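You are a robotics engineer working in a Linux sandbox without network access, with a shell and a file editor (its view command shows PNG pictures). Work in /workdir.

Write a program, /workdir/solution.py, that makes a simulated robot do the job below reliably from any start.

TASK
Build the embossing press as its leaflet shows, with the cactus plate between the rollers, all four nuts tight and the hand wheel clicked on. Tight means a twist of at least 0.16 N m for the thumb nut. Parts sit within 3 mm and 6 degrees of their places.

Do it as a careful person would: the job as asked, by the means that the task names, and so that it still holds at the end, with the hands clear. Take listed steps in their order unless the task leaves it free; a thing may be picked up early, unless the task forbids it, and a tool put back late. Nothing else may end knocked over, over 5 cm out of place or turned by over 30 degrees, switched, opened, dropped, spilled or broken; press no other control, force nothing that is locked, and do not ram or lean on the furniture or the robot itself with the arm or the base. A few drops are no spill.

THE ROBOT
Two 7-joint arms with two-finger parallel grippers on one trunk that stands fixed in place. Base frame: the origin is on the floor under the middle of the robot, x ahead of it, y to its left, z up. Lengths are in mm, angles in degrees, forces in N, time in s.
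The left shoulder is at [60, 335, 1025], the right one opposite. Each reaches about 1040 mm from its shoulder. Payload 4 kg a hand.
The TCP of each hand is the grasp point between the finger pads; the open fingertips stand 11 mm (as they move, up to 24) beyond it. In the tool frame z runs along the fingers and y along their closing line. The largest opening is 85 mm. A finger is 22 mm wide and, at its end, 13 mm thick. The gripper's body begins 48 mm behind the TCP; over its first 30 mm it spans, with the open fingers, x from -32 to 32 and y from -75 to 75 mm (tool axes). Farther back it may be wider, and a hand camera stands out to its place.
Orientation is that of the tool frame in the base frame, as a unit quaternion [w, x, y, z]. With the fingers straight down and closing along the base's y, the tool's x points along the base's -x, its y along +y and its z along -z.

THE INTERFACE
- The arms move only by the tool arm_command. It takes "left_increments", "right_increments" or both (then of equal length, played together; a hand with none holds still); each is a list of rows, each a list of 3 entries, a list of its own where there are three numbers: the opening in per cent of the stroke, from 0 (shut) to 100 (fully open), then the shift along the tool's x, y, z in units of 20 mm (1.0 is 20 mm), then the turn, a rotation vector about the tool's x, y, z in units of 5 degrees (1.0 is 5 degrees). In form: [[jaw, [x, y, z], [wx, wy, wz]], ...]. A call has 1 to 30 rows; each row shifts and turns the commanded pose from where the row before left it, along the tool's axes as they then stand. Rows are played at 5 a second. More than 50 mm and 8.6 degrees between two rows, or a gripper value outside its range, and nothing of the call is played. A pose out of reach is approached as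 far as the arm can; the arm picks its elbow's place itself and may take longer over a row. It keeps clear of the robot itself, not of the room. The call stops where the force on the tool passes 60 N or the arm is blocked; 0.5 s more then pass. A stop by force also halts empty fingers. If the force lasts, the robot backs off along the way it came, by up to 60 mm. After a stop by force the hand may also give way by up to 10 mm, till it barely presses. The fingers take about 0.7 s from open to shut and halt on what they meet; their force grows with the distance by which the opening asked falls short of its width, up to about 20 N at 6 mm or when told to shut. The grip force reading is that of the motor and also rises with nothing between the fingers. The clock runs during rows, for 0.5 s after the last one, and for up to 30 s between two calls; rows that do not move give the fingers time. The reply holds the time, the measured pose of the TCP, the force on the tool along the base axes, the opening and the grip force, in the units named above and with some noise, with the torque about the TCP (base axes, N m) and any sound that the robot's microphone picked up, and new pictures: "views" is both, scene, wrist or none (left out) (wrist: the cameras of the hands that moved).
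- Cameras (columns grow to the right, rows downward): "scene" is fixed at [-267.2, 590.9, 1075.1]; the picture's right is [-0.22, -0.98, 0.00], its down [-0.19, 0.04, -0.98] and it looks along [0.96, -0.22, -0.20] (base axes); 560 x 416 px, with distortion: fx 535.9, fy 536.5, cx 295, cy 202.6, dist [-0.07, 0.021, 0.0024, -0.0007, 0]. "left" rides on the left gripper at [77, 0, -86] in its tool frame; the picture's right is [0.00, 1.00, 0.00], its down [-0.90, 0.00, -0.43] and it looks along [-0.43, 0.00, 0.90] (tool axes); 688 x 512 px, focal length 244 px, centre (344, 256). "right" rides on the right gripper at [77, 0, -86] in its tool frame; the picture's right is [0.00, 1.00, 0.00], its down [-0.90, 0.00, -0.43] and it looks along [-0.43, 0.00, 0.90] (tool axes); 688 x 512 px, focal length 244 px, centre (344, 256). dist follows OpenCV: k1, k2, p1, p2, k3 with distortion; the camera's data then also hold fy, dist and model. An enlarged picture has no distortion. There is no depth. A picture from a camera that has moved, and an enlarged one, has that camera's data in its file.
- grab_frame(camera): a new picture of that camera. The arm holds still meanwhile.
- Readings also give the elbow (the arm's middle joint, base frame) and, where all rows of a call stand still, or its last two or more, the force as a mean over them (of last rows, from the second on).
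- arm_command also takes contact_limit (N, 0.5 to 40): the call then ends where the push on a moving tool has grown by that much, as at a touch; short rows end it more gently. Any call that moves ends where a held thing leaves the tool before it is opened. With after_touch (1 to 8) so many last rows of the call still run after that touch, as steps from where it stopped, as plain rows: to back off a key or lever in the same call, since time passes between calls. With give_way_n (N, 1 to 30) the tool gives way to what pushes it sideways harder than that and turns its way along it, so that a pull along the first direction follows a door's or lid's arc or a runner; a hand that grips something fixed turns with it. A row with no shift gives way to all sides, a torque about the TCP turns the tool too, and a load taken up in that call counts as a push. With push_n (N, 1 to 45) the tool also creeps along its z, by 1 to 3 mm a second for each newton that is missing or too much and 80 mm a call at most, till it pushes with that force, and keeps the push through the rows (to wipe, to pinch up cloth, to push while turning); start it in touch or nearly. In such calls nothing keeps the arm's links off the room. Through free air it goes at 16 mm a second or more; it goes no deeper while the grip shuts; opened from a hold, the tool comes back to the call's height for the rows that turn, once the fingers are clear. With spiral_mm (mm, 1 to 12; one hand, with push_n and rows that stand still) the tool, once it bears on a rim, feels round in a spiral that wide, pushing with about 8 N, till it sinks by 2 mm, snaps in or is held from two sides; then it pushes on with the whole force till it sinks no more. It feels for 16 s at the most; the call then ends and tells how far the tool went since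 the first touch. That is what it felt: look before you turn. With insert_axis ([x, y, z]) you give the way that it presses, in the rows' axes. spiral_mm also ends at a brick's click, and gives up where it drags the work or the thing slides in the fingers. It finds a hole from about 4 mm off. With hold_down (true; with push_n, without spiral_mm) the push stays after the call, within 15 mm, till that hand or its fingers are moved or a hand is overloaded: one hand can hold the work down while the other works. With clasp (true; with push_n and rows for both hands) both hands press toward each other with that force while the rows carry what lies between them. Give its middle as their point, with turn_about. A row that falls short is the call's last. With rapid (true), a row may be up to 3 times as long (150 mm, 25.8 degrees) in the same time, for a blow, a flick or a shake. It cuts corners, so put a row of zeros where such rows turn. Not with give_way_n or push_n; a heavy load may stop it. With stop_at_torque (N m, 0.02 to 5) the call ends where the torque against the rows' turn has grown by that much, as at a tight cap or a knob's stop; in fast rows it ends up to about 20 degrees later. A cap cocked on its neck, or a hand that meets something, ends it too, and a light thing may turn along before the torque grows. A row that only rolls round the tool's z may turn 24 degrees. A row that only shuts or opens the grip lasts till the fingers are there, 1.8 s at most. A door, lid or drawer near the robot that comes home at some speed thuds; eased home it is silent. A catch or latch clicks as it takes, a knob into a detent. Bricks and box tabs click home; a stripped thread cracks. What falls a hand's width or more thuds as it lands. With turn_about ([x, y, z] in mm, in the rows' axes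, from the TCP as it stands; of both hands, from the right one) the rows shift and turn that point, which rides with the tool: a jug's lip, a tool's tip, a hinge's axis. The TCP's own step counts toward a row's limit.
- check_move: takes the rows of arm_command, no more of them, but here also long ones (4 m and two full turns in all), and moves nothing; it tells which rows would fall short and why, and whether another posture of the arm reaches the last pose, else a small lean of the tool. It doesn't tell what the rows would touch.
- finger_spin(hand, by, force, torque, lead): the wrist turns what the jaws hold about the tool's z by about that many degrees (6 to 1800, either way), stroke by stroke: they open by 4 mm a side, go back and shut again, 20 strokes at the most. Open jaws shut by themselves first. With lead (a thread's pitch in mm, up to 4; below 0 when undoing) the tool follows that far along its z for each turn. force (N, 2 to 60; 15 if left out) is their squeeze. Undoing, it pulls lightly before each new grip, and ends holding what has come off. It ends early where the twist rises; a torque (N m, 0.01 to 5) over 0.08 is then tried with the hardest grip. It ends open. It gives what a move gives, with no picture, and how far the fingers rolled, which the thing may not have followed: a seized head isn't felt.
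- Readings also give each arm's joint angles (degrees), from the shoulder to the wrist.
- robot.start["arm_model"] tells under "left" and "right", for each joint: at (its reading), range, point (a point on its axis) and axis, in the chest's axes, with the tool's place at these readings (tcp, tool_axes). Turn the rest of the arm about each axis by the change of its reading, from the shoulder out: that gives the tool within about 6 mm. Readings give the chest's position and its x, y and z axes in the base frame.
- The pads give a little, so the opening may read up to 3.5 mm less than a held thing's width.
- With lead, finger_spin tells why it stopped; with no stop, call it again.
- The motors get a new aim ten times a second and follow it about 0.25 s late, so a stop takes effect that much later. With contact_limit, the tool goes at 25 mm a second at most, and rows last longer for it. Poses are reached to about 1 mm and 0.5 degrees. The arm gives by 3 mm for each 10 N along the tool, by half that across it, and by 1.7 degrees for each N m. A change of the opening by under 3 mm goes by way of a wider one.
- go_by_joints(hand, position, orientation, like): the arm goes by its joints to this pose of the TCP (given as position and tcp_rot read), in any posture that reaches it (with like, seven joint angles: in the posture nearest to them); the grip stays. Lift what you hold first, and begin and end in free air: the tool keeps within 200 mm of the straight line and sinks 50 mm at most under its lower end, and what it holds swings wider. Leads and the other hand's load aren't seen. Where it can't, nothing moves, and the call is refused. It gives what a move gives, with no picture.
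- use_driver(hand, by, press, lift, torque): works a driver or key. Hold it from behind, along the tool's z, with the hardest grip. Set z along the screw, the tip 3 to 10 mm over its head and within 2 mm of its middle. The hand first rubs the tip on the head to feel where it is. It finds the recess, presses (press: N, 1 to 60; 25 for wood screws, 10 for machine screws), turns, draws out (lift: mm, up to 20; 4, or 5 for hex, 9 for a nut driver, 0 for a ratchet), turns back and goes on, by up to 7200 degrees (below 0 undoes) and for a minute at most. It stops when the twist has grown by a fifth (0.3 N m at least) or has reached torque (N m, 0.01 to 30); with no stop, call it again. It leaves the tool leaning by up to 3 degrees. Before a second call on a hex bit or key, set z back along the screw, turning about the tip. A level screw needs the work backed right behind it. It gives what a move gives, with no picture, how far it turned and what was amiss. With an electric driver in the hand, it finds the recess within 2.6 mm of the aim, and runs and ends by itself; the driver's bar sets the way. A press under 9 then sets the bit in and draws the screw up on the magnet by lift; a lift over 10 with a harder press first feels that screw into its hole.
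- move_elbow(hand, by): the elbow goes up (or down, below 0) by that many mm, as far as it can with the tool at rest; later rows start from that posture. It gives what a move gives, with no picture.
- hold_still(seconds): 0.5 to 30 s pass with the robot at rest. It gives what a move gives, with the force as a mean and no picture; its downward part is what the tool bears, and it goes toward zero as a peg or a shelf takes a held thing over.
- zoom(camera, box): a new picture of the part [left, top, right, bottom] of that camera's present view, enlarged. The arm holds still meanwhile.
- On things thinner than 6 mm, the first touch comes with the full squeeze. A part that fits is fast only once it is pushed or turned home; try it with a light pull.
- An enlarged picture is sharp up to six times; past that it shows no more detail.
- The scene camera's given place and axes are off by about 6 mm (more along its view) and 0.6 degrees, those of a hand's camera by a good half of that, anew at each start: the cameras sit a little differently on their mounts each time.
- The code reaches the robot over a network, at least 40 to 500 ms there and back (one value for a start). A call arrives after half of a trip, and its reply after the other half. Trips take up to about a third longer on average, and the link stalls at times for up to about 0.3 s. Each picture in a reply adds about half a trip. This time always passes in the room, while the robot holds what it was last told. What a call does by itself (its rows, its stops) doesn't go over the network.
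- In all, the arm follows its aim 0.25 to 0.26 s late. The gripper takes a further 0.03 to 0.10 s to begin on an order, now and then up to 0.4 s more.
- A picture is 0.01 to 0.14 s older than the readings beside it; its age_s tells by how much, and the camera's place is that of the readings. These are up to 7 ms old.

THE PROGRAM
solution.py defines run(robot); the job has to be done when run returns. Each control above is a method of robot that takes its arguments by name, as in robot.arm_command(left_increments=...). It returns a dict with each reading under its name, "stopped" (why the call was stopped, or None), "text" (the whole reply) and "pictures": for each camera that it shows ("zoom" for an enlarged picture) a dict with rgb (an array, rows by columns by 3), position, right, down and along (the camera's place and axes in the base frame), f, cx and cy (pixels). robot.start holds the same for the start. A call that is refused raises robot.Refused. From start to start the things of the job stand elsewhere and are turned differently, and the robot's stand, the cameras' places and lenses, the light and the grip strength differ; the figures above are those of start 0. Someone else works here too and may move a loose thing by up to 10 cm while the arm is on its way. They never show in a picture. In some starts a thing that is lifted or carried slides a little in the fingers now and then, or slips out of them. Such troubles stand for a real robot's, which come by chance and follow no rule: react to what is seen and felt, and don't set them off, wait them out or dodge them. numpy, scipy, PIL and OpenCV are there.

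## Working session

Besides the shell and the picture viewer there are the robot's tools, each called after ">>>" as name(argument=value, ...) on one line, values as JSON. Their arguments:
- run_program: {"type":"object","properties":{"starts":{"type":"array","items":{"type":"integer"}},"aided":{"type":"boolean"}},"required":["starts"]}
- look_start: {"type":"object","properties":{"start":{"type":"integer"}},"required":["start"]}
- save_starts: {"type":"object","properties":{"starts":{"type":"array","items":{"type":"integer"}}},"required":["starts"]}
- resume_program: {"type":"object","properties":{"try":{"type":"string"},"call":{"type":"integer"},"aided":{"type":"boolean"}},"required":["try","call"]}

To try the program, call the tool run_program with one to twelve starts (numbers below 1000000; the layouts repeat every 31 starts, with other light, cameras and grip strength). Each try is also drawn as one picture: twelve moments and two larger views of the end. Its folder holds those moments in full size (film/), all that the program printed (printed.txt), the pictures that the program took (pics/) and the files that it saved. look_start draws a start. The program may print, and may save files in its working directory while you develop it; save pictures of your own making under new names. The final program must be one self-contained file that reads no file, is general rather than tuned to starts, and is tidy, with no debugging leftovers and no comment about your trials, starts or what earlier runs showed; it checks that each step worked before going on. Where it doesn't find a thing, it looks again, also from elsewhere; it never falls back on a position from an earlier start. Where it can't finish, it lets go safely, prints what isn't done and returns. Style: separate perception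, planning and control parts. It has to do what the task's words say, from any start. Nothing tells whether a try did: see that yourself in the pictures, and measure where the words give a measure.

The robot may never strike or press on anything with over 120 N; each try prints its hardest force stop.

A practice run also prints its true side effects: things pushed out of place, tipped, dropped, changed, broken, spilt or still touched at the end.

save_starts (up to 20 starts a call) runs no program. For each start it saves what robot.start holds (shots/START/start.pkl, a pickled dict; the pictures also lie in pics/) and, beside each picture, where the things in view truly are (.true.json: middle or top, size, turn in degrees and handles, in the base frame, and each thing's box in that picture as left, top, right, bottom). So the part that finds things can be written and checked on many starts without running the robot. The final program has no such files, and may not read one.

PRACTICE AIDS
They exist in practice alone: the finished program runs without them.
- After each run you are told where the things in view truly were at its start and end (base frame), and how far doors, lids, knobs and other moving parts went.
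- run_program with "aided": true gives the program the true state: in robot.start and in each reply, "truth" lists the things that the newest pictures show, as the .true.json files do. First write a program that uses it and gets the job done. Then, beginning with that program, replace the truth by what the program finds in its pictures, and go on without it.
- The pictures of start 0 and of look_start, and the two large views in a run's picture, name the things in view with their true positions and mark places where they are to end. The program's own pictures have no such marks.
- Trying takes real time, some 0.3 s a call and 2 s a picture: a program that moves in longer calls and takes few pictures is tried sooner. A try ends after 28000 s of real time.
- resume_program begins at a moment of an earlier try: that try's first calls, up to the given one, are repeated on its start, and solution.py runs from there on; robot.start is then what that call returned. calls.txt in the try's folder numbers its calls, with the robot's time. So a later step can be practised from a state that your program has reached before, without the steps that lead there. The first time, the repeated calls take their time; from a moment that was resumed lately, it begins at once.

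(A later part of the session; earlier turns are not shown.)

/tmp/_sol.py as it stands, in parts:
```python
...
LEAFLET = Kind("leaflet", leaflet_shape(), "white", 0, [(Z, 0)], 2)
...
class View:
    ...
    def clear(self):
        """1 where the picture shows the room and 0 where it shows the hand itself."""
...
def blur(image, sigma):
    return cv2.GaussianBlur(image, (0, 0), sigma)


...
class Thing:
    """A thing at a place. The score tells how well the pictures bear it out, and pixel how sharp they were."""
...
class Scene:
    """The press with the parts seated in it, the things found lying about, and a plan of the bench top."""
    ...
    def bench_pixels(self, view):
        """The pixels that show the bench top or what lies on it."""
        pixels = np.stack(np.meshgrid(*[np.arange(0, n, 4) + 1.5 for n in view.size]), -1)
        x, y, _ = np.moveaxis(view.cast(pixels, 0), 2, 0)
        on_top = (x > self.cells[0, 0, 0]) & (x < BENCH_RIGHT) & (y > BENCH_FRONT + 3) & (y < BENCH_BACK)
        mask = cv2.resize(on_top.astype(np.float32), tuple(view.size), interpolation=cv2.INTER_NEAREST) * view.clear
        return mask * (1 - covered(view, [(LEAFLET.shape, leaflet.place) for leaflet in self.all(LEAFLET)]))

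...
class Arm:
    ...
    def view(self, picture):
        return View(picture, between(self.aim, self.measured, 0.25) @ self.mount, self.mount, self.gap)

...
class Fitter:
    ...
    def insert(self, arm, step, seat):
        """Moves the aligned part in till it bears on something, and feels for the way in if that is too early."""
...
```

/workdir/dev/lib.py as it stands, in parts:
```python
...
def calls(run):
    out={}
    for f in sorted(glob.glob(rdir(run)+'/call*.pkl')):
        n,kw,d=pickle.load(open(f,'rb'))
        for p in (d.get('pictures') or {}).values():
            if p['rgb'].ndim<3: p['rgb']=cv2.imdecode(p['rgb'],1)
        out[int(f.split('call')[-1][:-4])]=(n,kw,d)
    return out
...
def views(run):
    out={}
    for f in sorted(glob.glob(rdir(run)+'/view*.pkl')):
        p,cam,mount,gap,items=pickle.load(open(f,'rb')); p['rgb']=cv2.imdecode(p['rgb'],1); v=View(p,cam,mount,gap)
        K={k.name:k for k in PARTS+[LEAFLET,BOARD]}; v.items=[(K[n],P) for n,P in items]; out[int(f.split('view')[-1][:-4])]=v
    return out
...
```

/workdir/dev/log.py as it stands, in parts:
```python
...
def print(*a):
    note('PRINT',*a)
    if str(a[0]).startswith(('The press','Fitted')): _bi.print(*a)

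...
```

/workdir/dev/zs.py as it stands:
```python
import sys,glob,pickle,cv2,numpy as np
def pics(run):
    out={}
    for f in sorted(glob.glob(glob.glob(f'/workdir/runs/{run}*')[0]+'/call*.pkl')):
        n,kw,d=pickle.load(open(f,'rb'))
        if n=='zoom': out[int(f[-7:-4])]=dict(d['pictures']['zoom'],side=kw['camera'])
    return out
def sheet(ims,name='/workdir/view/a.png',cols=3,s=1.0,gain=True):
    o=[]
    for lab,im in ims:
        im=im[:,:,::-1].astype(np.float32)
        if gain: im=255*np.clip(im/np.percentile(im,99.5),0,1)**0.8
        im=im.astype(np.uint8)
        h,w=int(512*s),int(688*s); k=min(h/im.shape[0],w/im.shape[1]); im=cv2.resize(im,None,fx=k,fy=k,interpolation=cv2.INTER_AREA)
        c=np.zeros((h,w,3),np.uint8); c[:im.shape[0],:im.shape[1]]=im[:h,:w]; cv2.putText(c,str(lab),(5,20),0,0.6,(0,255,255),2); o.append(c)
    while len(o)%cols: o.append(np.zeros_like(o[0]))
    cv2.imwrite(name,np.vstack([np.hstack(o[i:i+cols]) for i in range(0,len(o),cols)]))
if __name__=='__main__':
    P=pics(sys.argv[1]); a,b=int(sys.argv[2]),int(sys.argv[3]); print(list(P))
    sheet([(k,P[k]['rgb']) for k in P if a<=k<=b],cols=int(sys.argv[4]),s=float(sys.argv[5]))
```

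```bash
cd /workdir; export OMP_NUM_THREADS=1 OPENBLAS_NUM_THREADS=1; cat > /tmp/col2.py <<'E'
import sys; sys.path.insert(0,'/workdir/dev')
from lib import *
def cast(view,bench,windows):
    log = np.log(blur(view.rgb.astype(np.float32), 1.0) + 4)[::3,::3]
    red, blue, light = log[..., 0] - log[..., 1], log[..., 2] - log[..., 1], log[..., 1]
    bench=bench[::3,::3]>0; r0=b0=0
    for w in windows:
        grey=(abs(red-r0)<w)&(abs(blue-b0)<w)&bench
        if grey.sum()<200: grey=view.clear[::3,::3]>0
        plain=grey&(light>=np.percentile(light[grey],40))
        r0,b0=np.median(red[plain]),np.median(blue[plain])
    return r0,b0,grey.sum()/max(1,bench.sum())
for run in sys.argv[1:]:
    V=views(run); C=calls(run); sc=Scene(); rows={}
    for i,v in V.items():
        sc.things=[Thing(k,P) for k,P in v.items if k is LEAFLET]
        b=sc.bench_pixels(v)
        rows.setdefault(C[i][1]['camera'] if i in C else '?',[]).append([*cast(v,b,(0.11,)),*cast(v,b,(0.2,0.11,0.11))])
    for c,r in rows.items():
        r=np.array(r); print(run,c,len(r),'old',np.percentile(r[:,:2],[2,50,98],axis=0).T.round(2).tolist(),'new',np.percentile(r[:,3:5],[2,50,98],axis=0).T.round(2).tolist(), 'differ',(abs(r[:,:2]-r[:,3:5]).max(1)>.03).sum())
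E
ls runs | tail -30; time python3 /tmp/col2.py $(ls runs | grep -E '^02[345]_')
```

```text
022_start110
022_start111
022_start112
022_start113
022_start114
023_start115
023_start116
023_start117
023_start118
023_start119
023_start120
023_start121
023_start122
023_start123
023_start125
023_start126
023_start127
024_start124
024_start128
024_start129
024_start130
024_start131
024_start132
024_start141
024_start144
024_start152
024_start153
024_start154
024_start158
025_start132
023_start115 left 176 old [[-0.03, -0.02, -0.01], [-0.04, -0.02, -0.01]] new [[-0.03, -0.02, 0.01], [-0.1, -0.02, -0.01]] differ 5
023_start116 left 203 old [[-0.06, -0.05, -0.01], [-0.05, 0.01, 0.03]] new [[-0.06, -0.05, -0.0], [-0.06, 0.01, 0.03]] differ 2
023_start117 left 196 old [[0.01, 0.02, 0.05], [-0.08, -0.07, -0.06]] new [[0.01, 0.03, 0.06], [-0.12, -0.07, -0.06]] differ 12
023_start117 right 12 old [[-0.01, -0.0, -0.0], [-0.07, -0.06, -0.06]] new [[-0.0, -0.0, 0.03], [-0.11, -0.07, -0.06]] differ 4
023_start118 left 162 old [[0.0, 0.02, 0.03], [-0.05, -0.04, -0.03]] new [[0.0, 0.02, 0.05], [-0.13, -0.05, -0.03]] differ 12
023_start118 right 10 old [[0.04, 0.05, 0.07], [-0.09, -0.07, -0.05]] new [[0.04, 0.05, 0.07], [-0.09, -0.07, -0.05]] differ 0
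023_start119 right 145 old [[-0.1, -0.09, -0.05], [0.02, 0.09, 0.11]] new [[-0.1, -0.09, -0.04], [-0.0, 0.1, 0.11]] differ 15
023_start119 left 27 old [[-0.03, -0.03, -0.02], [0.03, 0.04, 0.06]] new [[-0.03, -0.03, -0.02], [0.03, 0.04, 0.06]] differ 0
023_start120 left 133 old [[-0.08, -0.07, -0.03], [-0.05, 0.03, 0.04]] new [[-0.08, -0.07, -0.03], [-0.04, 0.03, 0.05]] differ 0
023_start121 right 146 old [[-0.01, 0.01, 0.04], [-0.06, -0.04, -0.02]] new [[-0.01, 0.02, 0.05], [-0.1, -0.04, -0.02]] differ 7
023_start121 left 144 old [[0.01, 0.02, 0.03], [-0.06, -0.05, -0.04]] new [[0.01, 0.02, 0.04], [-0.07, -0.05, -0.04]] differ 0
023_start122 right 57 old [[-0.01, -0.0, 0.04], [-0.07, -0.02, -0.01]] new [[-0.01, -0.0, 0.04], [-0.07, -0.02, -0.01]] differ 0
023_start122 left 4 old [[0.0, 0.01, 0.01], [-0.04, -0.04, -0.03]] new [[0.0, 0.01, 0.01], [-0.04, -0.04, -0.03]] differ 0
023_start123 right 240 old [[-0.05, -0.04, -0.02], [-0.01, 0.03, 0.04]] new [[-0.05, -0.05, -0.02], [-0.01, 0.03, 0.04]] differ 0
023_start123 left 32 old [[-0.07, -0.05, -0.04], [0.03, 0.05, 0.07]] new [[-0.07, -0.05, -0.04], [0.03, 0.05, 0.07]] differ 0
023_start125 right 158 old [[0.04, 0.05, 0.08], [-0.06, 0.01, 0.02]] new [[0.04, 0.05, 0.08], [-0.06, 0.01, 0.02]] differ 2
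023_start125 left 34 old [[-0.02, -0.01, 0.0], [0.01, 0.03, 0.04]] new [[-0.02, -0.01, 0.0], [0.01, 0.03, 0.04]] differ 0
023_start126 right 154 old [[0.03, 0.05, 0.07], [-0.06, 0.01, 0.02]] new [[0.03, 0.05, 0.07], [-0.06, 0.01, 0.02]] differ 0
023_start126 left 20 old [[-0.02, -0.01, -0.0], [0.0, 0.01, 0.03]] new [[-0.02, -0.01, -0.0], [0.0, 0.01, 0.03]] differ 0
023_start127 left 203 old [[-0.02, -0.01, 0.02], [-0.04, 0.03, 0.04]] new [[-0.02, -0.01, 0.02], [-0.04, 0.03, 0.04]] differ 0
024_start124 left 146 old [[-0.0, 0.01, 0.06], [-0.05, 0.03, 0.04]] new [[-0.0, 0.01, 0.06], [-0.05, 0.03, 0.04]] differ 0
024_start128 left 181 old [[-0.02, -0.0, 0.04], [-0.06, -0.0, 0.01]] new [[-0.02, -0.0, 0.04], [-0.08, -0.0, 0.01]] differ 3
024_start129 right 145 old [[-0.01, 0.0, 0.04], [-0.06, 0.01, 0.01]] new [[-0.01, 0.0, 0.04], [-0.07, 0.01, 0.01]] differ 2
024_start129 left 7 old [[0.04, 0.05, 0.06], [-0.07, -0.06, -0.03]] new [[0.04, 0.05, 0.06], [-0.08, -0.07, -0.04]] differ 0
024_start130 left 143 old [[-0.02, -0.0, 0.03], [-0.06, -0.01, 0.0]] new [[-0.02, -0.0, 0.04], [-0.08, -0.01, 0.0]] differ 5
024_start131 right 165 old [[0.04, 0.04, 0.07], [-0.06, -0.03, -0.02]] new [[0.04, 0.04, 0.07], [-0.09, -0.03, -0.02]] differ 3
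024_start131 left 27 old [[0.08, 0.09, 0.1], [-0.09, -0.08, -0.06]] new [[0.09, 0.09, 0.11], [-0.1, -0.08, -0.06]] differ 0
024_start132 right 84 old [[0.1, 0.1, 0.15], [-0.12, -0.09, -0.02]] new [[0.11, 0.12, 0.15], [-0.16, -0.09, -0.08]] differ 18
024_start141 right 105 old [[0.04, 0.06, 0.09], [-0.11, -0.05, -0.04]] new [[0.04, 0.06, 0.09], [-0.12, -0.05, -0.04]] differ 6
024_start141 left 33 old [[0.04, 0.05, 0.06], [-0.04, -0.03, -0.02]] new [[0.04, 0.05, 0.06], [-0.04, -0.03, -0.02]] differ 0
024_start144 right 136 old [[-0.02, -0.0, 0.03], [-0.07, -0.01, 0.0]] new [[-0.02, -0.0, 0.04], [-0.07, -0.01, 0.0]] differ 1
024_start144 left 32 old [[-0.02, -0.02, -0.01], [0.01, 0.01, 0.03]] new [[-0.02, -0.02, -0.01], [0.01, 0.01, 0.03]] differ 0
024_start152 right 171 old [[-0.1, -0.09, -0.05], [-0.01, 0.06, 0.07]] new [[-0.1, -0.09, -0.05], [-0.01, 0.06, 0.07]] differ 5
024_start152 left 24 old [[-0.05, -0.04, -0.03], [0.01, 0.03, 0.05]] new [[-0.05, -0.04, -0.03], [0.01, 0.03, 0.05]] differ 0
024_start153 right 101 old [[-0.01, 0.01, 0.02], [-0.05, -0.02, -0.01]] new [[-0.01, 0.01, 0.02], [-0.05, -0.03, -0.01]] differ 1
024_start153 left 9 old [[0.01, 0.02, 0.03], [-0.04, -0.02, -0.01]] new [[0.01, 0.02, 0.03], [-0.04, -0.02, -0.01]] differ 0
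024_start154 right 170 old [[-0.0, 0.01, 0.03], [-0.0, 0.03, 0.04]] new [[-0.0, 0.01, 0.03], [0.0, 0.03, 0.04]] differ 0
024_start154 left 22 old [[-0.01, 0.01, 0.02], [-0.0, 0.01, 0.02]] new [[-0.01, 0.01, 0.02], [-0.0, 0.01, 0.02]] differ 0
024_start158 left 185 old [[0.03, 0.04, 0.06], [-0.05, -0.03, -0.01]] new [[0.03, 0.04, 0.07], [-0.09, -0.03, -0.01]] differ 3
024_start158 right 7 old [[0.07, 0.08, 0.09], [-0.09, -0.07, -0.06]] new [[0.07, 0.08, 0.09], [-0.09, -0.07, -0.07]] differ 0
025_start132 right 73 old [[0.09, 0.1, 0.14], [-0.12, -0.09, -0.02]] new [[0.11, 0.13, 0.14], [-0.13, -0.09, -0.08]] differ 30
real	3m59.389s
user	3m19.824s
sys	0m14.293s
```

```bash
cd /workdir; cat src/60_arm.py; cat dev/log.py
```

```text
# ======================================================================================
# Control: one arm
# ======================================================================================

SHOULDERS = {"left": (60, 335, 1025), "right": (60, -335, 1025)}
JOINT_SIGNS = {"left": np.array([-1, 1, 1, 1, 1, 1, 1]), "right": np.array([1, 1, -1, 1, -1, 1, -1])}


class Trouble(Exception):
    """A step didn't go as planned."""


def camera_pose(picture):
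    axes = np.array([picture[name] for name in ("right", "down", "along")]).T
    return pose(picture["position"], Rotation.from_matrix(axes).as_matrix())


class Arm:
    """Moves one arm, keeps track of where its tool is, and takes its pictures.

    base is the robot's pose, aim where the tool was told to be, and measured where it reads to be.
    While the hand is in among things, way_out is the pose to which it can go straight back. beside
    holds points on the rest of the robot, misses the poses at which a grip failed, and sounds what
    has been heard.
    """

    def __init__(self, robot, side):
        self.robot, self.side = robot, side
        self.outward = np.sign(SHOULDERS[side][1])
        self.base = shift(z=-BENCH_HEIGHT)
        self.opening, self.load, self.way_out = FULL_GAP, None, None
        self.calibrated = self.parked = False
        self.beside, self.misses, self.sounds = None, [], ""
        self.read(robot.start)
        self.aim = self.measured
        self.mount = inverse(self.measured) @ self.base @ camera_pose(robot.start["pictures"][side])

    @property
    def shoulder(self):
        return self.base @ pose(SHOULDERS[self.side])

    @property
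    def boxes(self):
        return hand_boxes(round(self.gap)) + ([held_box(self.load.kind, self.load.hold)] if self.load else [])

    @property
    def holding(self):
        return self.load is not None and -4.5 < self.gap - self.load.width < 2.5

    def distance(self, point):
        """How far a point is from the shoulder, seen from above."""
        return length(self.shoulder[:2, 3] - point[:2])

    def rebase(self, press):
        """Goes over to the axes of the press, which has been found at this pose."""
        self.base, self.aim, self.measured = (inverse(press) @ matrix for matrix in (self.base, self.aim, self.measured))

    def read(self, reply):
        w, x, y, z = reply[self.side + "_tcp_rot"]
        self.measured = self.base @ pose(reply[self.side + "_position"], Rotation.from_quat([x, y, z, w]).as_matrix())
        self.gap = reply[self.side + "_finger_gap"]
        self.force = self.base[:3, :3] @ reply[self.side + "_force"]
        self.joints = JOINT_SIGNS[self.side] * reply[self.side + "_joint angles"]
        self.text = reply["text"]
        self.stopped = reply["stopped"] or ""
        self.sounds += str(reply.get("heard", ""))

    def arrive(self, reply, goal):
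        """Takes in the reply to a move; tells whether the goal was reached without a stop."""
        self.read(reply)
        self.parked = False
        reached = not self.stopped and not any(words in self.text for words in ("out of reach", "measured one"))
        self.aim = goal if reached and difference(goal, self.measured)[0] < 6 else self.measured
        return reached

    def play(self, poses, **options):
        """Runs straight from pose to pose; tells whether the last one was reached without a stop."""
        steps = [inverse(a) @ b for a, b in itertools.pairwise([self.aim, *poses])]
        rows = [[100 * self.opening / FULL_GAP, (step[:3, 3] / 20).tolist(), (rotation_vector(step) / 5).tolist()]
                for step in steps]
        for first in range(0, len(rows), 30):
            reply = self.robot.arm_command(**{self.side + "_increments": rows[first:first + 30]}, **options)
            if not self.arrive(reply, poses[first:first + 30][-1]):
                return False
        return True

    def move(self, goal, stride=15.0, **options):
        return self.play(interpolate(self.aim, goal, stride), **options)

    def feel_in(self, direction, spiral):
        """Bears on along a direction, feeling round for the way in."""
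        self.play([self.aim] * 3, push_n=10, insert_axis=(direction @ self.aim[:3, :3]).tolist(), spiral_mm=spiral)
        self.aim = self.measured

    def spin(self, **options):
        """Turns what is between the fingers, stroke by stroke; gives how far they rolled."""
        reply = self.robot.finger_spin(hand=self.side, **options)
        self.read(reply)
        self.aim, self.opening = self.measured, self.gap
        return abs(reply.get("fingers rolled", 0))

    def set_fingers(self, opening):
        self.opening = float(np.clip(opening, 0, FULL_GAP))
        self.play([self.aim] * 2)

    def shut_at_depth(self, width):
        """Shuts the fingers to a width step by step, drawing the hand back so that their tips keep their depth."""
        for gap in np.linspace(self.opening, width, int((self.opening - width) / 7) + 2)[1:]:
            drawn_back = self.aim @ shift(z=fingertip(self.opening) - fingertip(gap))
            self.opening = float(gap)
            self.play([drawn_back] * 2)

    def go_by_joints(self, goal, halvings=3):
        """Swings the joints evenly to a pose, ending with the elbow up; tells whether the robot would.

        A swing that it refuses as a whole is tried in two halves.
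        """
        target, joints = inverse(self.base) @ goal, Posture(self.shoulder, goal).joints
        x, y, z, w = Rotation.from_matrix(target[:3, :3]).as_quat().tolist()
        try:
            reply = self.robot.go_by_joints(hand=self.side, position=target[:3, 3].tolist(), orientation=[w, x, y, z],
                                            like=(JOINT_SIGNS[self.side] * joints).tolist())
        except self.robot.Refused:
            note("refused", halvings, show(goal))
            halfway = links(self.shoulder, (self.joints + joints) / 2)[2]
            return halvings > 0 and all(self.go_by_joints(stop, halvings - 1) for stop in (halfway, goal))
        if not self.arrive(reply, goal):
            raise Trouble(f"the {self.side} arm was stopped on its way")
        return True

    def travel(self, goal, obstacles):
        """Goes to a pose by a clear way; tells whether there was one."""
        stops = Routes(self, goal, obstacles).first()
        note("route", *[show(stop) for stop in stops or ()])
        return bool(stops) and all(self.go_by_joints(stop) for stop in stops)

    def view(self, picture):
        return View(picture, between(self.aim, self.measured, 0.25) @ self.mount, self.mount, self.gap)

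    def zoom(self, points):
        """An enlarged picture that takes in the points, as far as the camera sees them."""
        lens = self.robot.start["pictures"][self.side]
        size = np.array(lens["rgb"].shape[1::-1])
        local = apply(inverse(self.aim @ self.mount), points)
        pixels = np.clip(local[:, :2] / np.maximum(local[:, 2:], 1) * lens["f"] + size / 2, 0, size)
        low, high = pixels.min(0), pixels.max(0)
        half = size * np.clip(((high - low) / size).max(), 1 / 6, 1) / 2
        centre = np.clip((low + high) / 2, half, size - half)
        box = [int(round(value)) for value in (*(centre - half), *(centre + half))]
        return self.view(self.robot.zoom(camera=self.side, box=box)["pictures"]["zoom"])


import pickle as _pk, time as _tm, traceback as _tb, builtins as _bi, sys as _sys
class _Log:
    def __init__(s,robot):
        s._r=robot; s.start=robot.start; s.Refused=robot.Refused; s._n=0
        _pk.dump(('start',{},robot.start),open('call000.pkl','wb'))
    def __getattr__(s,name):
        def f(**kw):
            if _tm.process_time()>900: raise TimeoutError('dev cpu limit')
            t=_tm.time(); d=getattr(s._r,name)(**kw); s._n+=1
            k={a:(b if 'increments' not in a else len(b)) for a,b in kw.items()}
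            side=kw.get('hand') or next((a.split('_')[0] for a in kw if 'increments' in a),None)
            extra=[l for l in d['text'].split('\n') if not l.startswith(('left_','right_','t:','chest','joints allow')) and 'joints allow' not in l]
            rd=f"{d[side+'_position']} F{d[side+'_force']} T{d[side+'_torque']} gap {d[side+'_finger_gap']} j7 {d[side+'_joint angles'][6]} j6 {d[side+'_joint angles'][5]}" if side and side+'_position' in d else ''
            if name=='zoom': extra=[]; k={}
            if name=='go_by_joints': k={'hand':side}
            note(f'#{s._n} {name} {k} t={d.get("t")} r{_tm.time()-t:.1f} c{_tm.process_time():.0f} {rd} {" | ".join(extra)}')
            q=dict(d)
            if name=='zoom': q['pictures']={}
            if q.get('pictures'): q['pictures']={c:dict(p,rgb=cv2.imencode('.jpg',p['rgb'],[1,98,cv2.IMWRITE_JPEG_SAMPLING_FACTOR,0x111111])[1]) for c,p in q['pictures'].items()}
            _pk.dump((name,kw,q),open(f'call{s._n:03d}.pkl','wb'))
            return d
        return f
_f=None
def note(*a):
    global _f
    if _f is None: _f=open('log.txt','w')
    with np.printoptions(precision=2,suppress=True,linewidth=200): _bi.print(*a,file=_f,flush=True)
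def show(T): return "["+" ".join(f"{x:.1f}" for x in np.r_[T[:3,3],Rotation.from_matrix(T[:3,:3]).as_euler('ZYX',degrees=True)])+"]"
_zoom=Arm.zoom; _scenes=[]; _init=Scene.__init__
def _i(s): _init(s); _scenes.append(s)
Scene.__init__=_i
_vi=View.__init__
def _v(s,picture,*a): _vi(s,picture,*a); s._p=picture
View.__init__=_v
def _z(s,points):
    v=_zoom(s,points); p=dict(v._p,rgb=cv2.imencode('.jpg',v._p['rgb'],[1,98,cv2.IMWRITE_JPEG_SAMPLING_FACTOR,0x111111])[1])
    _pk.dump((p,v.pose,v.mount,v.gap,[(t.kind.name,t.place) for t in _scenes[-1].everything()]),open(f'view{s.robot._n:03d}.pkl','wb')); return v
Arm.zoom=_z
_run=run
def run(robot):
    t=_tm.time()
    import signal
    def _late(*a): raise TimeoutError('dev limit')
    try: signal.signal(signal.SIGALRM,_late); signal.alarm(4300)
    except Exception as e: note('no alarm',e)
    try: _run(_Log(robot))
    except Exception:
        note(_tb.format_exc()); _bi.print(_tb.format_exc()[-150:])
    note('real',_tm.time()-t,'cpu',_tm.process_time())
def print(*a):
    note('PRINT',*a)
    if str(a[0]).startswith(('The press','Fitted')): _bi.print(*a)

def _state(b):
    sc=b.scene; T=lambda ts:[(t.kind.name,t.place,t.score,t.pixel,t.failures) for t in ts]
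    return dict(things=T(sc.things),seated=[s.name for s in sc.seated],bare=sc.bare,wood=sc.wood,start=b.lookout.robot.start,
        arms=[{k:v for k,v in vars(a).items() if k not in('robot','load')} for a in b.arms],loads=[a.load and (a.load.kind.name,a.load.hold,a.load.width,a.load.opening) for a in b.arms])
def dump(b):
    n=b.lookout.robot._n; st=_state(b); st['start']={k:v for k,v in st['start'].items() if k!='truth'}
    st['start']['pictures']={c:dict(p,rgb=np.zeros(p['rgb'].shape[:2]+(0,),np.uint8)) for c,p in st['start']['pictures'].items()}
    _pk.dump(st,open(f'state{n:03d}.pkl','wb')); return n
def restore(robot,st):
    robot.start=st['start']; b=Builder(robot); K={k.name:k for k in PARTS+[LEAFLET,BOARD]}
    b.arms.sort(key=lambda a:a.side!=st['arms'][0]['side'])
    for a,d in zip(b.arms,st['arms']): vars(a).update(d)
    sc=b.scene; sc.things=[Thing(K[n],*x) for n,*x in st['things']]; sc.bare,sc.wood=st['bare'],st['wood']
    sc.seated={s:Thing(s.kind,s.seat) for k,s in enumerate(STEPS) if s.name in st['seated'] or k<len(st['seated']) and not isinstance(st['seated'][0],str)} if 'loads' in st else {s:Thing(s.kind,s.seat) for s in STEPS[:len(st['seated'])]}
    for a,l in zip(b.arms,st.get('loads',())): a.load=l and Load(K[l[0]],*l[1:])
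    return b
_restore=restore
def restore(robot,st):
    b=_restore(robot,st)
    for arm,other in itertools.permutations(b.arms): arm.beside=rest_of_robot(other); arm.sounds=''; arm.misses=getattr(arm,'misses',[])
    return b
```

```bash
cd /workdir; cat src/50_grips.py
```

```text
# ======================================================================================
# Planning: grips and transfers
# ======================================================================================

APPROACH = 42.0
BENCH_GAP = 0.5
FIRM_AREA = 55


@dataclass
class Grips:
    """All grips on a kind of thing: the tool's pose in the thing's axes, the width held, a cost, whether
    the pads cover enough of it to push it home, and which grip is the shallowest from the same way."""
    tools: np.ndarray
    widths: np.ndarray
    costs: np.ndarray
    firm: np.ndarray
    shallowest: np.ndarray


def approaches(kind, pinch):
    """Yields the distinct ways to come at a pair of faces, as the tool's axes at a point between them."""
    axis, met = np.eye(3)[pinch.axis], set()
    half_turns = [same for same in kind.symmetries if np.allclose(same @ same, np.eye(4))
                  and np.allclose(abs(same), np.eye(4))]
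    for degrees, sign, offset in itertools.product(np.arange(0, 360, 7.5), SIGNS, pinch.offsets):
        fingers = rotation(degrees * axis) @ np.roll(axis, 1)
        way = pose(offset, np.array([np.cross(sign * axis, fingers), sign * axis, fingers]).T)
        key = min(tuple((same @ way).round(3).flat) for same in half_turns)
        if key not in met:
            met.add(key)
            yield way


@functools.cache
def grips_on(kind):
    """A grip costs more the less of the faces the pads cover and the farther they are from the middle."""
    found = []
    for pinch in kind.pinches:
        face = np.array(list(itertools.product(*[np.arange(low + 0.5, high) if high > low else [0.0]
                                                 for low, high in pinch.spans])))
        ample = min(len(face), 22 * min(high - low for low, high in pinch.spans if high > low), 330)
        for way in approaches(kind, pinch):
            across, _, along = apply(inverse(way), face).T
            body = apply(inverse(way), kind.shape.cloud)
            deepest = body[abs(body[:, 0]) < 34, 2].min() + fingertip(pinch.width) + 44
            first = len(found)
            for bite in np.arange(pinch.least_bite, min(deepest, 12.5)):
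                pad = (abs(across) < 11) & (along < bite) & (along > bite - 36)
                if pad.sum() >= 16 and (pad & (abs(across) < 9) & (along < bite - 1.5)).sum() >= 8:
                    firm = pad.sum() >= min(FIRM_AREA, 0.6 * ample)
                    cost = (12 * max(0, np.log(ample / pad.sum())) + 0.5 * abs(face[pad].mean(0) @ way[:3, 0])
                            + 0.05 * abs(bite - 5) + 15 * (pinch is not kind.pinches[0]) + 15 * (not firm))
                    found.append((way @ shift(z=bite - fingertip(pinch.width)), pinch.width, cost, firm, first))
    return Grips(*(np.array(column) for column in zip(*found)))


def clear_of_bench(tools, widths):
    """For a stack of tool poses, whether the hand stays above the bench while it holds these widths and lets go."""
    clear = np.zeros(len(tools), bool)
    for width in set(widths):
        own = widths == width
        for boxes, gap in ((hand_boxes(width)[:10], BENCH_GAP), (hand_boxes(width)[10:], 8),
                           (hand_boxes(min(width + 9, FULL_GAP))[:10], BENCH_GAP)):
            own[own] = height_over_bench(tools[own], boxes) > gap
        clear |= own
    return clear


@dataclass
class Stance:
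    """A hand at a thing: the tool's pose, the opening with which it comes or goes, and a cost.

    The open hand goes in farther by the lead, where its fingertips have to be at their full depth early.
    """
    tool: np.ndarray
    opening: float
    cost: float
    lead: float = 0.0


class Stances:
    """For each grip on a thing at a place, how well an arm can stand there with it.

    The hand takes the thing up from there along the way out, or leaves it there after bringing it in.
    A thing that lies askew to the place, to be turned by the shutting fingers, is given as points.
    """

    def __init__(self, arm, kind, place, obstacles, way_out=LIFT * Z, allowed=True, grips=None, spinning=False, askew=None):
        self.arm, self.grips, self.way_out = arm, grips or grips_on(kind), way_out
        self.spinning, self.askew = spinning, askew is not None and Obstacles([askew])
        self.places = kind.squared(place) @ kind.symmetries
        self.obstacles = obstacles.near(place[:3, 3], 330)
        self.known, self.open_ways = {}, {}
        downward = -self.grips.tools[:, :3, 2] @ self.places[:, 2, :3].T
        grips, places = np.nonzero((downward > (0.998 if spinning else 0.42)) & np.reshape(allowed, (-1, 1)))
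        tools = self.places[places] @ self.grips.tools[grips]
        clear = clear_of_bench(tools, self.grips.widths[grips])
        tools, grips, places = tools[clear], grips[clear], places[clear]
        self.above_bench = np.isin(np.arange(len(downward)), grips)
        posture = Posture(arm.shoulder, tools)
        spare = np.minimum(posture.spare, Posture(arm.shoulder, pose(tools[:, :3, 3] + way_out, tools[:, :3, :3])).spare)
        cost = (0.5 * angle(tools[:, :3, 2], -Z) + 1.5 * np.maximum(0, 8 - spare)
                + abs(posture.roll) / (6 if spinning else 40))
        for miss in arm.misses:
            nearness = np.exp(-np.square(tools[:, :3, 3] - miss[:3, 3]).sum(1) / 25 ** 2)
            cost += 30 * nearness * (abs(tools[:, :3, 1] @ miss[:3, 1]) > 0.97)
        self.costs = np.full(downward.shape, np.inf)
        self.costs[grips, places] = np.where(spare > 0, cost, np.inf)
        self.least = self.costs.min(1)

    def room(self, stance, width, limit):
        """The least clearance of the hand at the thing, on its way out with it and on its way without."""
        tool, opening = stance.tool, stance.opening
        checks = [(tool @ shift(z=stance.lead), opening), (tool, width)]
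        checks += [(tool @ shift(z=-APPROACH * share), opening) for share in (0.3, 0.65, 1)]
        checks += [(moved(tool, self.way_out * share), width) for share in (0.3, 0.65, 1)]
        checks += [(tool @ turn(Z, a), opening) for a in range(30, 360, 30) if self.spinning]
        for place, gap in checks:
            limit = self.obstacles.clearance(place, hand_boxes(gap), limit)
            if limit < 1:
                break
        return limit

    def straddling(self, tool, width, cost):
        """The narrowest stance, if any, in which the askew thing passes between the pads.

        The more of their width bears on it, the better they turn it.
        """
        points = apply(inverse(tool), self.askew.points)
        across, sideways, _ = points[(points[:, 2] < fingertip(width) - 2) & (abs(points[:, 0]) < 11)].T
        if len(across) and np.ptp(across) > 7 and np.ptp(sideways) > width - 3:
            for opening in np.minimum(width + np.array([12, 20, 28, 40, 52, 64]), FULL_GAP):
                lead, boxes = fingertip(width) - fingertip(opening), hand_boxes(opening)
                entry = tool @ shift(z=lead)
                if self.askew.clearance(entry, boxes, 3) >= 3 and height_over_bench(entry, boxes) > 0:
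                    return [Stance(tool, opening, cost + 26 - np.ptp(across), lead)]
        return []

    def stance(self, tool, width, cost):
        """The stance at a tool pose with the opening that serves best, or None if the hand has no room."""
        square = [Stance(tool, min(width + spare, FULL_GAP), cost + penalty) for spare, penalty in ((9, 4), (16, 0))]
        found = []
        for stance in self.straddling(tool, width, cost) if self.askew else square:
            room = self.room(stance, width, 5.0)
            if room < 1 or arm_room(self.arm, Posture(self.arm.shoulder, tool).joints) < 15:
                break
            found.append(replace(stance, cost=stance.cost + 3 * (5 - room)))
        return cheapest(found)

    def is_open(self, grip, k):
        """Whether the hand has room for the shallowest grip that comes the same way as this one."""
        grip = self.grips.shallowest[grip]
        if (grip, k) not in self.open_ways:
            boxes = hand_boxes(min(self.grips.widths[grip] + 9, FULL_GAP))
            self.open_ways[grip, k] = self.obstacles.clearance(self.places[k] @ self.grips.tools[grip], boxes, 1) > 0
        return self.open_ways[grip, k]

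    def best(self, grip):
        """The best clear stance with one of the grips, or None."""
        if grip not in self.known:
            found = None
            for k in self.costs[grip].argsort()[:14]:
                if self.costs[grip, k] < (found.cost if found else np.inf) and self.is_open(grip, k):
                    tool = self.places[k] @ self.grips.tools[grip]
                    found = cheapest([found, self.stance(tool, self.grips.widths[grip], self.costs[grip, k])])
            self.known[grip] = found
        return self.known[grip]

    def usable(self, allowed, most=80):
        """Which of the allowed grips have a clear stance, as far as the cheapest ones go."""
        usable, costs = np.zeros(len(self.least), bool), np.where(allowed, self.grips.costs + self.least, np.inf)
        for grip in costs.argsort()[:1500]:
            if usable.sum() == most or np.isinf(costs[grip]):
                break
            usable[grip] = self.best(grip) is not None
        return usable


def cheapest(options):
    return min(filter(None, options), key=lambda option: option.cost, default=None)


@dataclass
class Transfer:
    """How an arm takes a thing from one place to another. hold is the thing's pose in the tool's axes."""
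    arm: object
    hold: np.ndarray
    width: float
    take: Stance
    lift: np.ndarray
    leave: Stance
    firm: bool
    cost: float

    @property
    def place(self):
        return self.leave.tool @ self.hold


def plan_transfer(takes, leaves, bound=np.inf):
    """The best transfer by a grip that serves at both places and costs less than the bound, or None."""
    grips, best = takes.grips, None
    least = grips.costs + takes.least + leaves.least
    for tried, grip in enumerate(least.argsort()[:900]):
        if least[grip] >= bound - 2 or best and tried > 120:
            break
        take = takes.best(grip)
        leave = take and leaves.best(grip)
        if leave and grips.costs[grip] + take.cost + leave.cost < bound:
            bound = grips.costs[grip] + take.cost + leave.cost
            best = Transfer(takes.arm, inverse(grips.tools[grip]), grips.widths[grip], take, takes.way_out, leave,
                            grips.firm[grip], bound)
    return best


@dataclass
class Load:
    """A thing in the hand: its pose in the tool's axes, the width held and the opening that frees it."""
    kind: Kind
    hold: np.ndarray
    width: float
    opening: float

    @property
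    def grips(self):
        return Grips(inverse(self.hold)[None], np.array([self.width]), np.zeros(1), np.ones(1, bool), np.zeros(1, int))


def places_on(spot, kind, up, obstacles):
    """Poses in which a thing lies on a spot with one of its axes up, and clear of other things."""
    for degrees in range(0, 360, 360 if kind.round_axis is not None and kind.round_axis @ up else 30):
        axes = rotation(degrees * Z) @ upright(up)
        place = pose(spot - kind.lowest(pose(axes=axes)) * Z, axes)
        if obstacles.clearance(place, [held_box(kind, np.eye(4))], 3) > 2:
            yield place


@dataclass
class Drag:
    """How an arm sets its shut fingertips on a thing, at a pose of the tool, and draws it along a way."""
    arm: object
    tool: np.ndarray
    way: np.ndarray
    cost: float


@functools.cache
def touches():
    """Tool poses in which the shut fingertips bear on a level face at the origin."""
    leans = [0 * Z] + [tilt * level(a) for tilt in (15, 30, 45) for a in range(0, 360, 30)]
    axes = np.array([rotation(lean) @ pointing(-Z, level(a)) for lean in leans for a in range(0, 360, 30)])
    tips = np.clip(-4 * axes[:, 2], -1, 1) * (11, 8, 0) + fingertip(0) * Z
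    return pose(-np.einsum("ijk,ik->ij", axes, tips), axes)


def open_ways(thing, obstacles):
    """The level moves that a thing can make over the bench without meeting more than it already touches."""
    def room(way):
        return obstacles.clearance(moved(thing.place, way), [held_box(thing.kind, np.eye(4))], 3)

    enough = room(0 * Z) - 1
    for direction in map(level, range(0, 360, 15)):
        for distance in range(10, 100, 10):
            x, y, _ = thing.position + distance * direction
            if room(distance * direction) < enough or y < BENCH_FRONT + 40 or x < min(thing.position[0], -380):
                break
            if distance % 30 == 0:
                yield distance * direction


def plan_drag(arm, thing, way, obstacles):
    """The best drag of a thing along a way, by its middle or by a point that leads; or None."""
    def room(tool):
        checks = [(moved(tool, share * way), 0) for share in (0, 0.33, 0.67, 1)]
        checks += [(moved(tool, LIFT * Z), 0), (moved(tool, way + LIFT * Z), FULL_GAP)]
        return min(obstacles.clearance(place, hand_boxes(gap), 6) for place, gap in checks)

    tools, cloud = [], thing.cloud
    for point in apply(thing.place, thing.kind.pinches[0].offsets):
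        ahead = (point - thing.position) * [1, 1, 0]
        if length(ahead) < 5 or angle(unit(ahead), unit(way)) < 50:
            point[2] = cloud[np.linalg.norm((cloud - point)[:, :2], axis=1) < 7, 2].max()
            tools += [pose(point) @ touches()]
    tools = np.vstack(tools)
    postures = [Posture(arm.shoulder, pose(offset) @ tools) for offset in (0 * Z, LIFT * Z, way, way + LIFT * Z)]
    spare = np.min([posture.spare for posture in postures], 0)
    costs = 0.5 * angle(tools[:, :3, 2], -Z) + 1.5 * np.maximum(0, 8 - spare) + abs(postures[0].roll) / 40
    usable = np.nonzero((spare > 0) & (height_over_bench(tools, hand_boxes(0)) > 2))[0]
    for k in usable[costs[usable].argsort()][:600]:
        if obstacles.clearance(tools[k], hand_boxes(0), 3) > 2 and room(tools[k]) > 2:
            if min(arm_room(arm, posture.joints[k]) for posture in postures) > 15:
                return Drag(arm, tools[k], way, costs[k])
    return None


class Planner:
    """Chooses which thing is to be moved next for a step, and how. The first of the arms builds the press."""

    # Where the fingers would meet the bench before the thing does, it is let go so far above it.
    CLEARANCES = (0, 4, 9)
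    # Where a thing can't be gripped squarely, the fingers shut on it rolled and turned by one of these.
    SKEWS = [(roll, yaw) for rolls in ((0, 8, -8), (14, -14), (21, -21)) for size in (0, 15, 30, 45)
             for roll in rolls for yaw in sorted({size, -size})][1:]

    def __init__(self, scene, arms):
        self.scene, self.arms = scene, arms

    def obstacles(self, without=()):
        return Obstacles(self.scene.clouds(without))

    def choose(self, kind):
        """The loose thing of a kind that is to be tried first."""
        return min(self.scene.all(kind), key=lambda thing: (
            1000 * thing.failures + self.arms[0].distance(thing.position) - 300 * thing.score))

    def hindrance(self, thing):
        """The topmost of the loose parts that lie on a thing, or else one that lies on the press, or None."""
        others = self.scene.loose_parts(but=thing)
        above = [other for other in others if other.lies_on(thing)]
        above = above or [other for other in others if (abs(other.position[:2]) < (90, 55)).all() and other.score > Scene.GOOD]
        return max(above, key=lambda other: other.position[2], default=None)

    def neighbours(self, thing):
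        """The loose parts that may be in the way of a hand at the thing, the nearest first."""
        def gap(other):
            return np.linalg.norm(other.cloud - thing.position, axis=1).min() - thing.kind.radius

        return sorted((other for other in self.scene.loose_parts(but=thing) if gap(other) < 25), key=gap)

    def spots(self, thing, away_from=None):
        """Free spots for a thing, the handiest first."""
        def cost(spot):
            point, room = spot
            main, other = (arm.distance(point) for arm in self.arms)
            crowding = 5 * max(0, 150 - length(point - away_from.position)) if away_from else 0
            return (2 * max(0, thing.kind.radius + 30 - room) + max(0, main - 660) + 0.3 * max(0, other - 800)
                    + 0.05 * length(point - thing.position) + crowding)

        spots = self.scene.free_spots(min(thing.kind.radius, 45) + 4, [thing])
        return [point for point, _ in sorted(spots, key=cost)[:6]]

    def takes(self, thing):
        """Yields the arms' stances at a thing: the square ones, then those for each of the skews that changes it."""
        obstacles, lift = self.obstacles([thing]), lift_for(thing, Obstacles(self.scene.solid_clouds([thing])))
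        yield [Stances(arm, thing.kind, thing.place, obstacles, lift) for arm in self.arms]
        lengthwise = thing.place[:3, np.ptp(thing.kind.shape.corners, axis=0).argmax()]
        for roll, yaw in self.SKEWS:
            place = pose(thing.position, rotation(yaw * Z) @ rotation(roll * lengthwise) @ thing.place[:3, :3])
            levelled = Thing(thing.kind, place).face[2] > thing.face[2]
            if not thing.is_at(place, 1, 4) and (not roll or levelled or thing.kind is CAP_BAR and abs(roll) < 15):
                yield [Stances(arm, thing.kind, place, obstacles, lift, askew=thing.cloud) for arm in self.arms]

    def seats(self, step, thing):
        """The stances in which a step's part can be brought home."""
        grips, spinning = grips_on(step.kind), step.kind is NUT
        allowed = grips.widths == step.kind.pinches[0].width
        if spinning:
            allowed &= abs(grips.tools[:, :2, 3]).max(1) < 2
        return Stances(self.arms[0], step.kind, step.seat, self.obstacles([thing]), -step.standoff * step.way, allowed,
                       spinning=spinning)

    def fitting(self, kind, up, clearance):
        """The grips with which a thing can be laid down with one of its axes up, as far as the bench goes."""
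        nothing = Obstacles([])
        return Stances(self.arms[0], kind, next(places_on(clearance * Z, kind, up, nothing)), nothing).above_bench

    def staging(self, thing, takes, seats=None, away_from=None):
        """A transfer that lays a thing on a free spot, or None.

        Given stances at its seat, it is laid so that it can go on from there with a firm grip. Failing
        that, it is laid the right way up, or else on a side from which it can be set the right way up.
        """
        kind, obstacles, spots = thing.kind, self.obstacles([thing]), self.spots(thing, away_from)
        sides = dict.fromkeys(tuple(up) for up, _ in kind.rests)
        goals = [(Z, seats)] * bool(seats) + [(np.array(up), None) for up in sides]
        for (up, onward), clearance in itertools.product(goals, self.CLEARANCES):
            fitting = self.fitting(kind, up, clearance)
            usable = [(take, grips) for take in takes for grips in [take.usable(fitting)] if grips.any()]
            if not usable:
                continue
            righting = self.fitting(kind, Z, clearance)
            onward_grips = onward.usable(righting & onward.grips.firm) if onward else righting
            for spot in spots:
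                best = None
                for (take, grips), place in itertools.product(usable, places_on(spot + clearance * Z, kind, up, obstacles)):
                    leaves = Stances(take.arm, kind, place, obstacles, allowed=grips)
                    transfer = plan_transfer(take, leaves, best.cost if best else np.inf)
                    if transfer:
                        retakes = Stances(self.arms[0], kind, moved(place, -clearance * Z), obstacles, allowed=onward_grips)
                        then = plan_transfer(retakes, onward or retakes)
                        extra = then and then.cost / 2 + 20 * (take.arm is not self.arms[0])
                        best = cheapest([best, then and replace(transfer, cost=transfer.cost + extra)])
                if best:
                    return best
        return None

    def aside(self, thing, away_from):
        """A transfer that takes a thing out of another's way, or None."""
        return next(filter(None, (self.staging(thing, takes, away_from=away_from) for takes in self.takes(thing))), None)

    def toward_seat(self, step, thing):
        """A transfer of a step's part and whether it ends in the seat, rather than on the bench; or None and False."""
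        seats = self.seats(step, thing)
        for k, takes in enumerate(self.takes(thing)):
            direct = plan_transfer(takes[0], seats) if k == 0 else None
            staging = None if direct and direct.firm else self.staging(thing, takes, seats)
            if staging or direct:
                return staging or direct, not staging
        return None, False

    def drag(self, thing):
        """A drag that brings a thing to where it is easy to take hold of, or up onto what it leans on; or None."""
        def effort(way):
            takes = [Stances(arm, thing.kind, moved(thing.place, way), obstacles) for arm in self.arms]
            return 0.2 * length(way) + min((take.grips.costs[grip] + take.best(grip).cost for take in takes
                                            for grip in np.nonzero(take.usable(True, 5))[0]), default=np.inf)

        if thing.kind.lowest(thing.place) > 18:
            return None
        obstacles = self.obstacles([thing])
        rated = [(effort(way), way) for way in open_ways(thing, obstacles.near(thing.position, 250))]
        ways = [way for cost, way in sorted(rated, key=lambda pair: pair[0]) if cost < np.inf]
        if angle(thing.face, Z) > 12:
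            ways.append(-28 * unit(thing.face * [1, 1, 0]))
        drags = (cheapest(plan_drag(arm, thing, way, obstacles) for arm in self.arms) for way in ways)
        return next(filter(None, drags), None)

    def slide(self, step, thing):
        """A transfer that slides a part, which is in the press but has shifted, back to its seat; or None."""
        arm, obstacles = self.arms[0], self.obstacles([thing])
        return plan_transfer(*(Stances(arm, step.kind, place, obstacles, 0 * Z) for place in (thing.place, step.seat)))

    def spin(self, step, nut):
        """A transfer that goes nowhere, for turning a nut that sits on its stud; or None."""
        stances = self.seats(replace(step, seat=nut.place), nut)
        return plan_transfer(stances, stances)

    def put_down(self, arm):
        """A stance in which an arm can lay what it holds on a free spot, or None."""
        load, obstacles = arm.load, self.obstacles()
        spots = self.spots(Thing(load.kind, arm.aim @ load.hold))
        for (up, _), clearance, spot in itertools.product(load.kind.rests, self.CLEARANCES, spots):
            stance = cheapest(Stances(arm, load.kind, place, obstacles, grips=load.grips).best(0)
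                              for place in places_on(spot + clearance * Z, load.kind, up, obstacles))
            if stance:
                return stance
        return None
```

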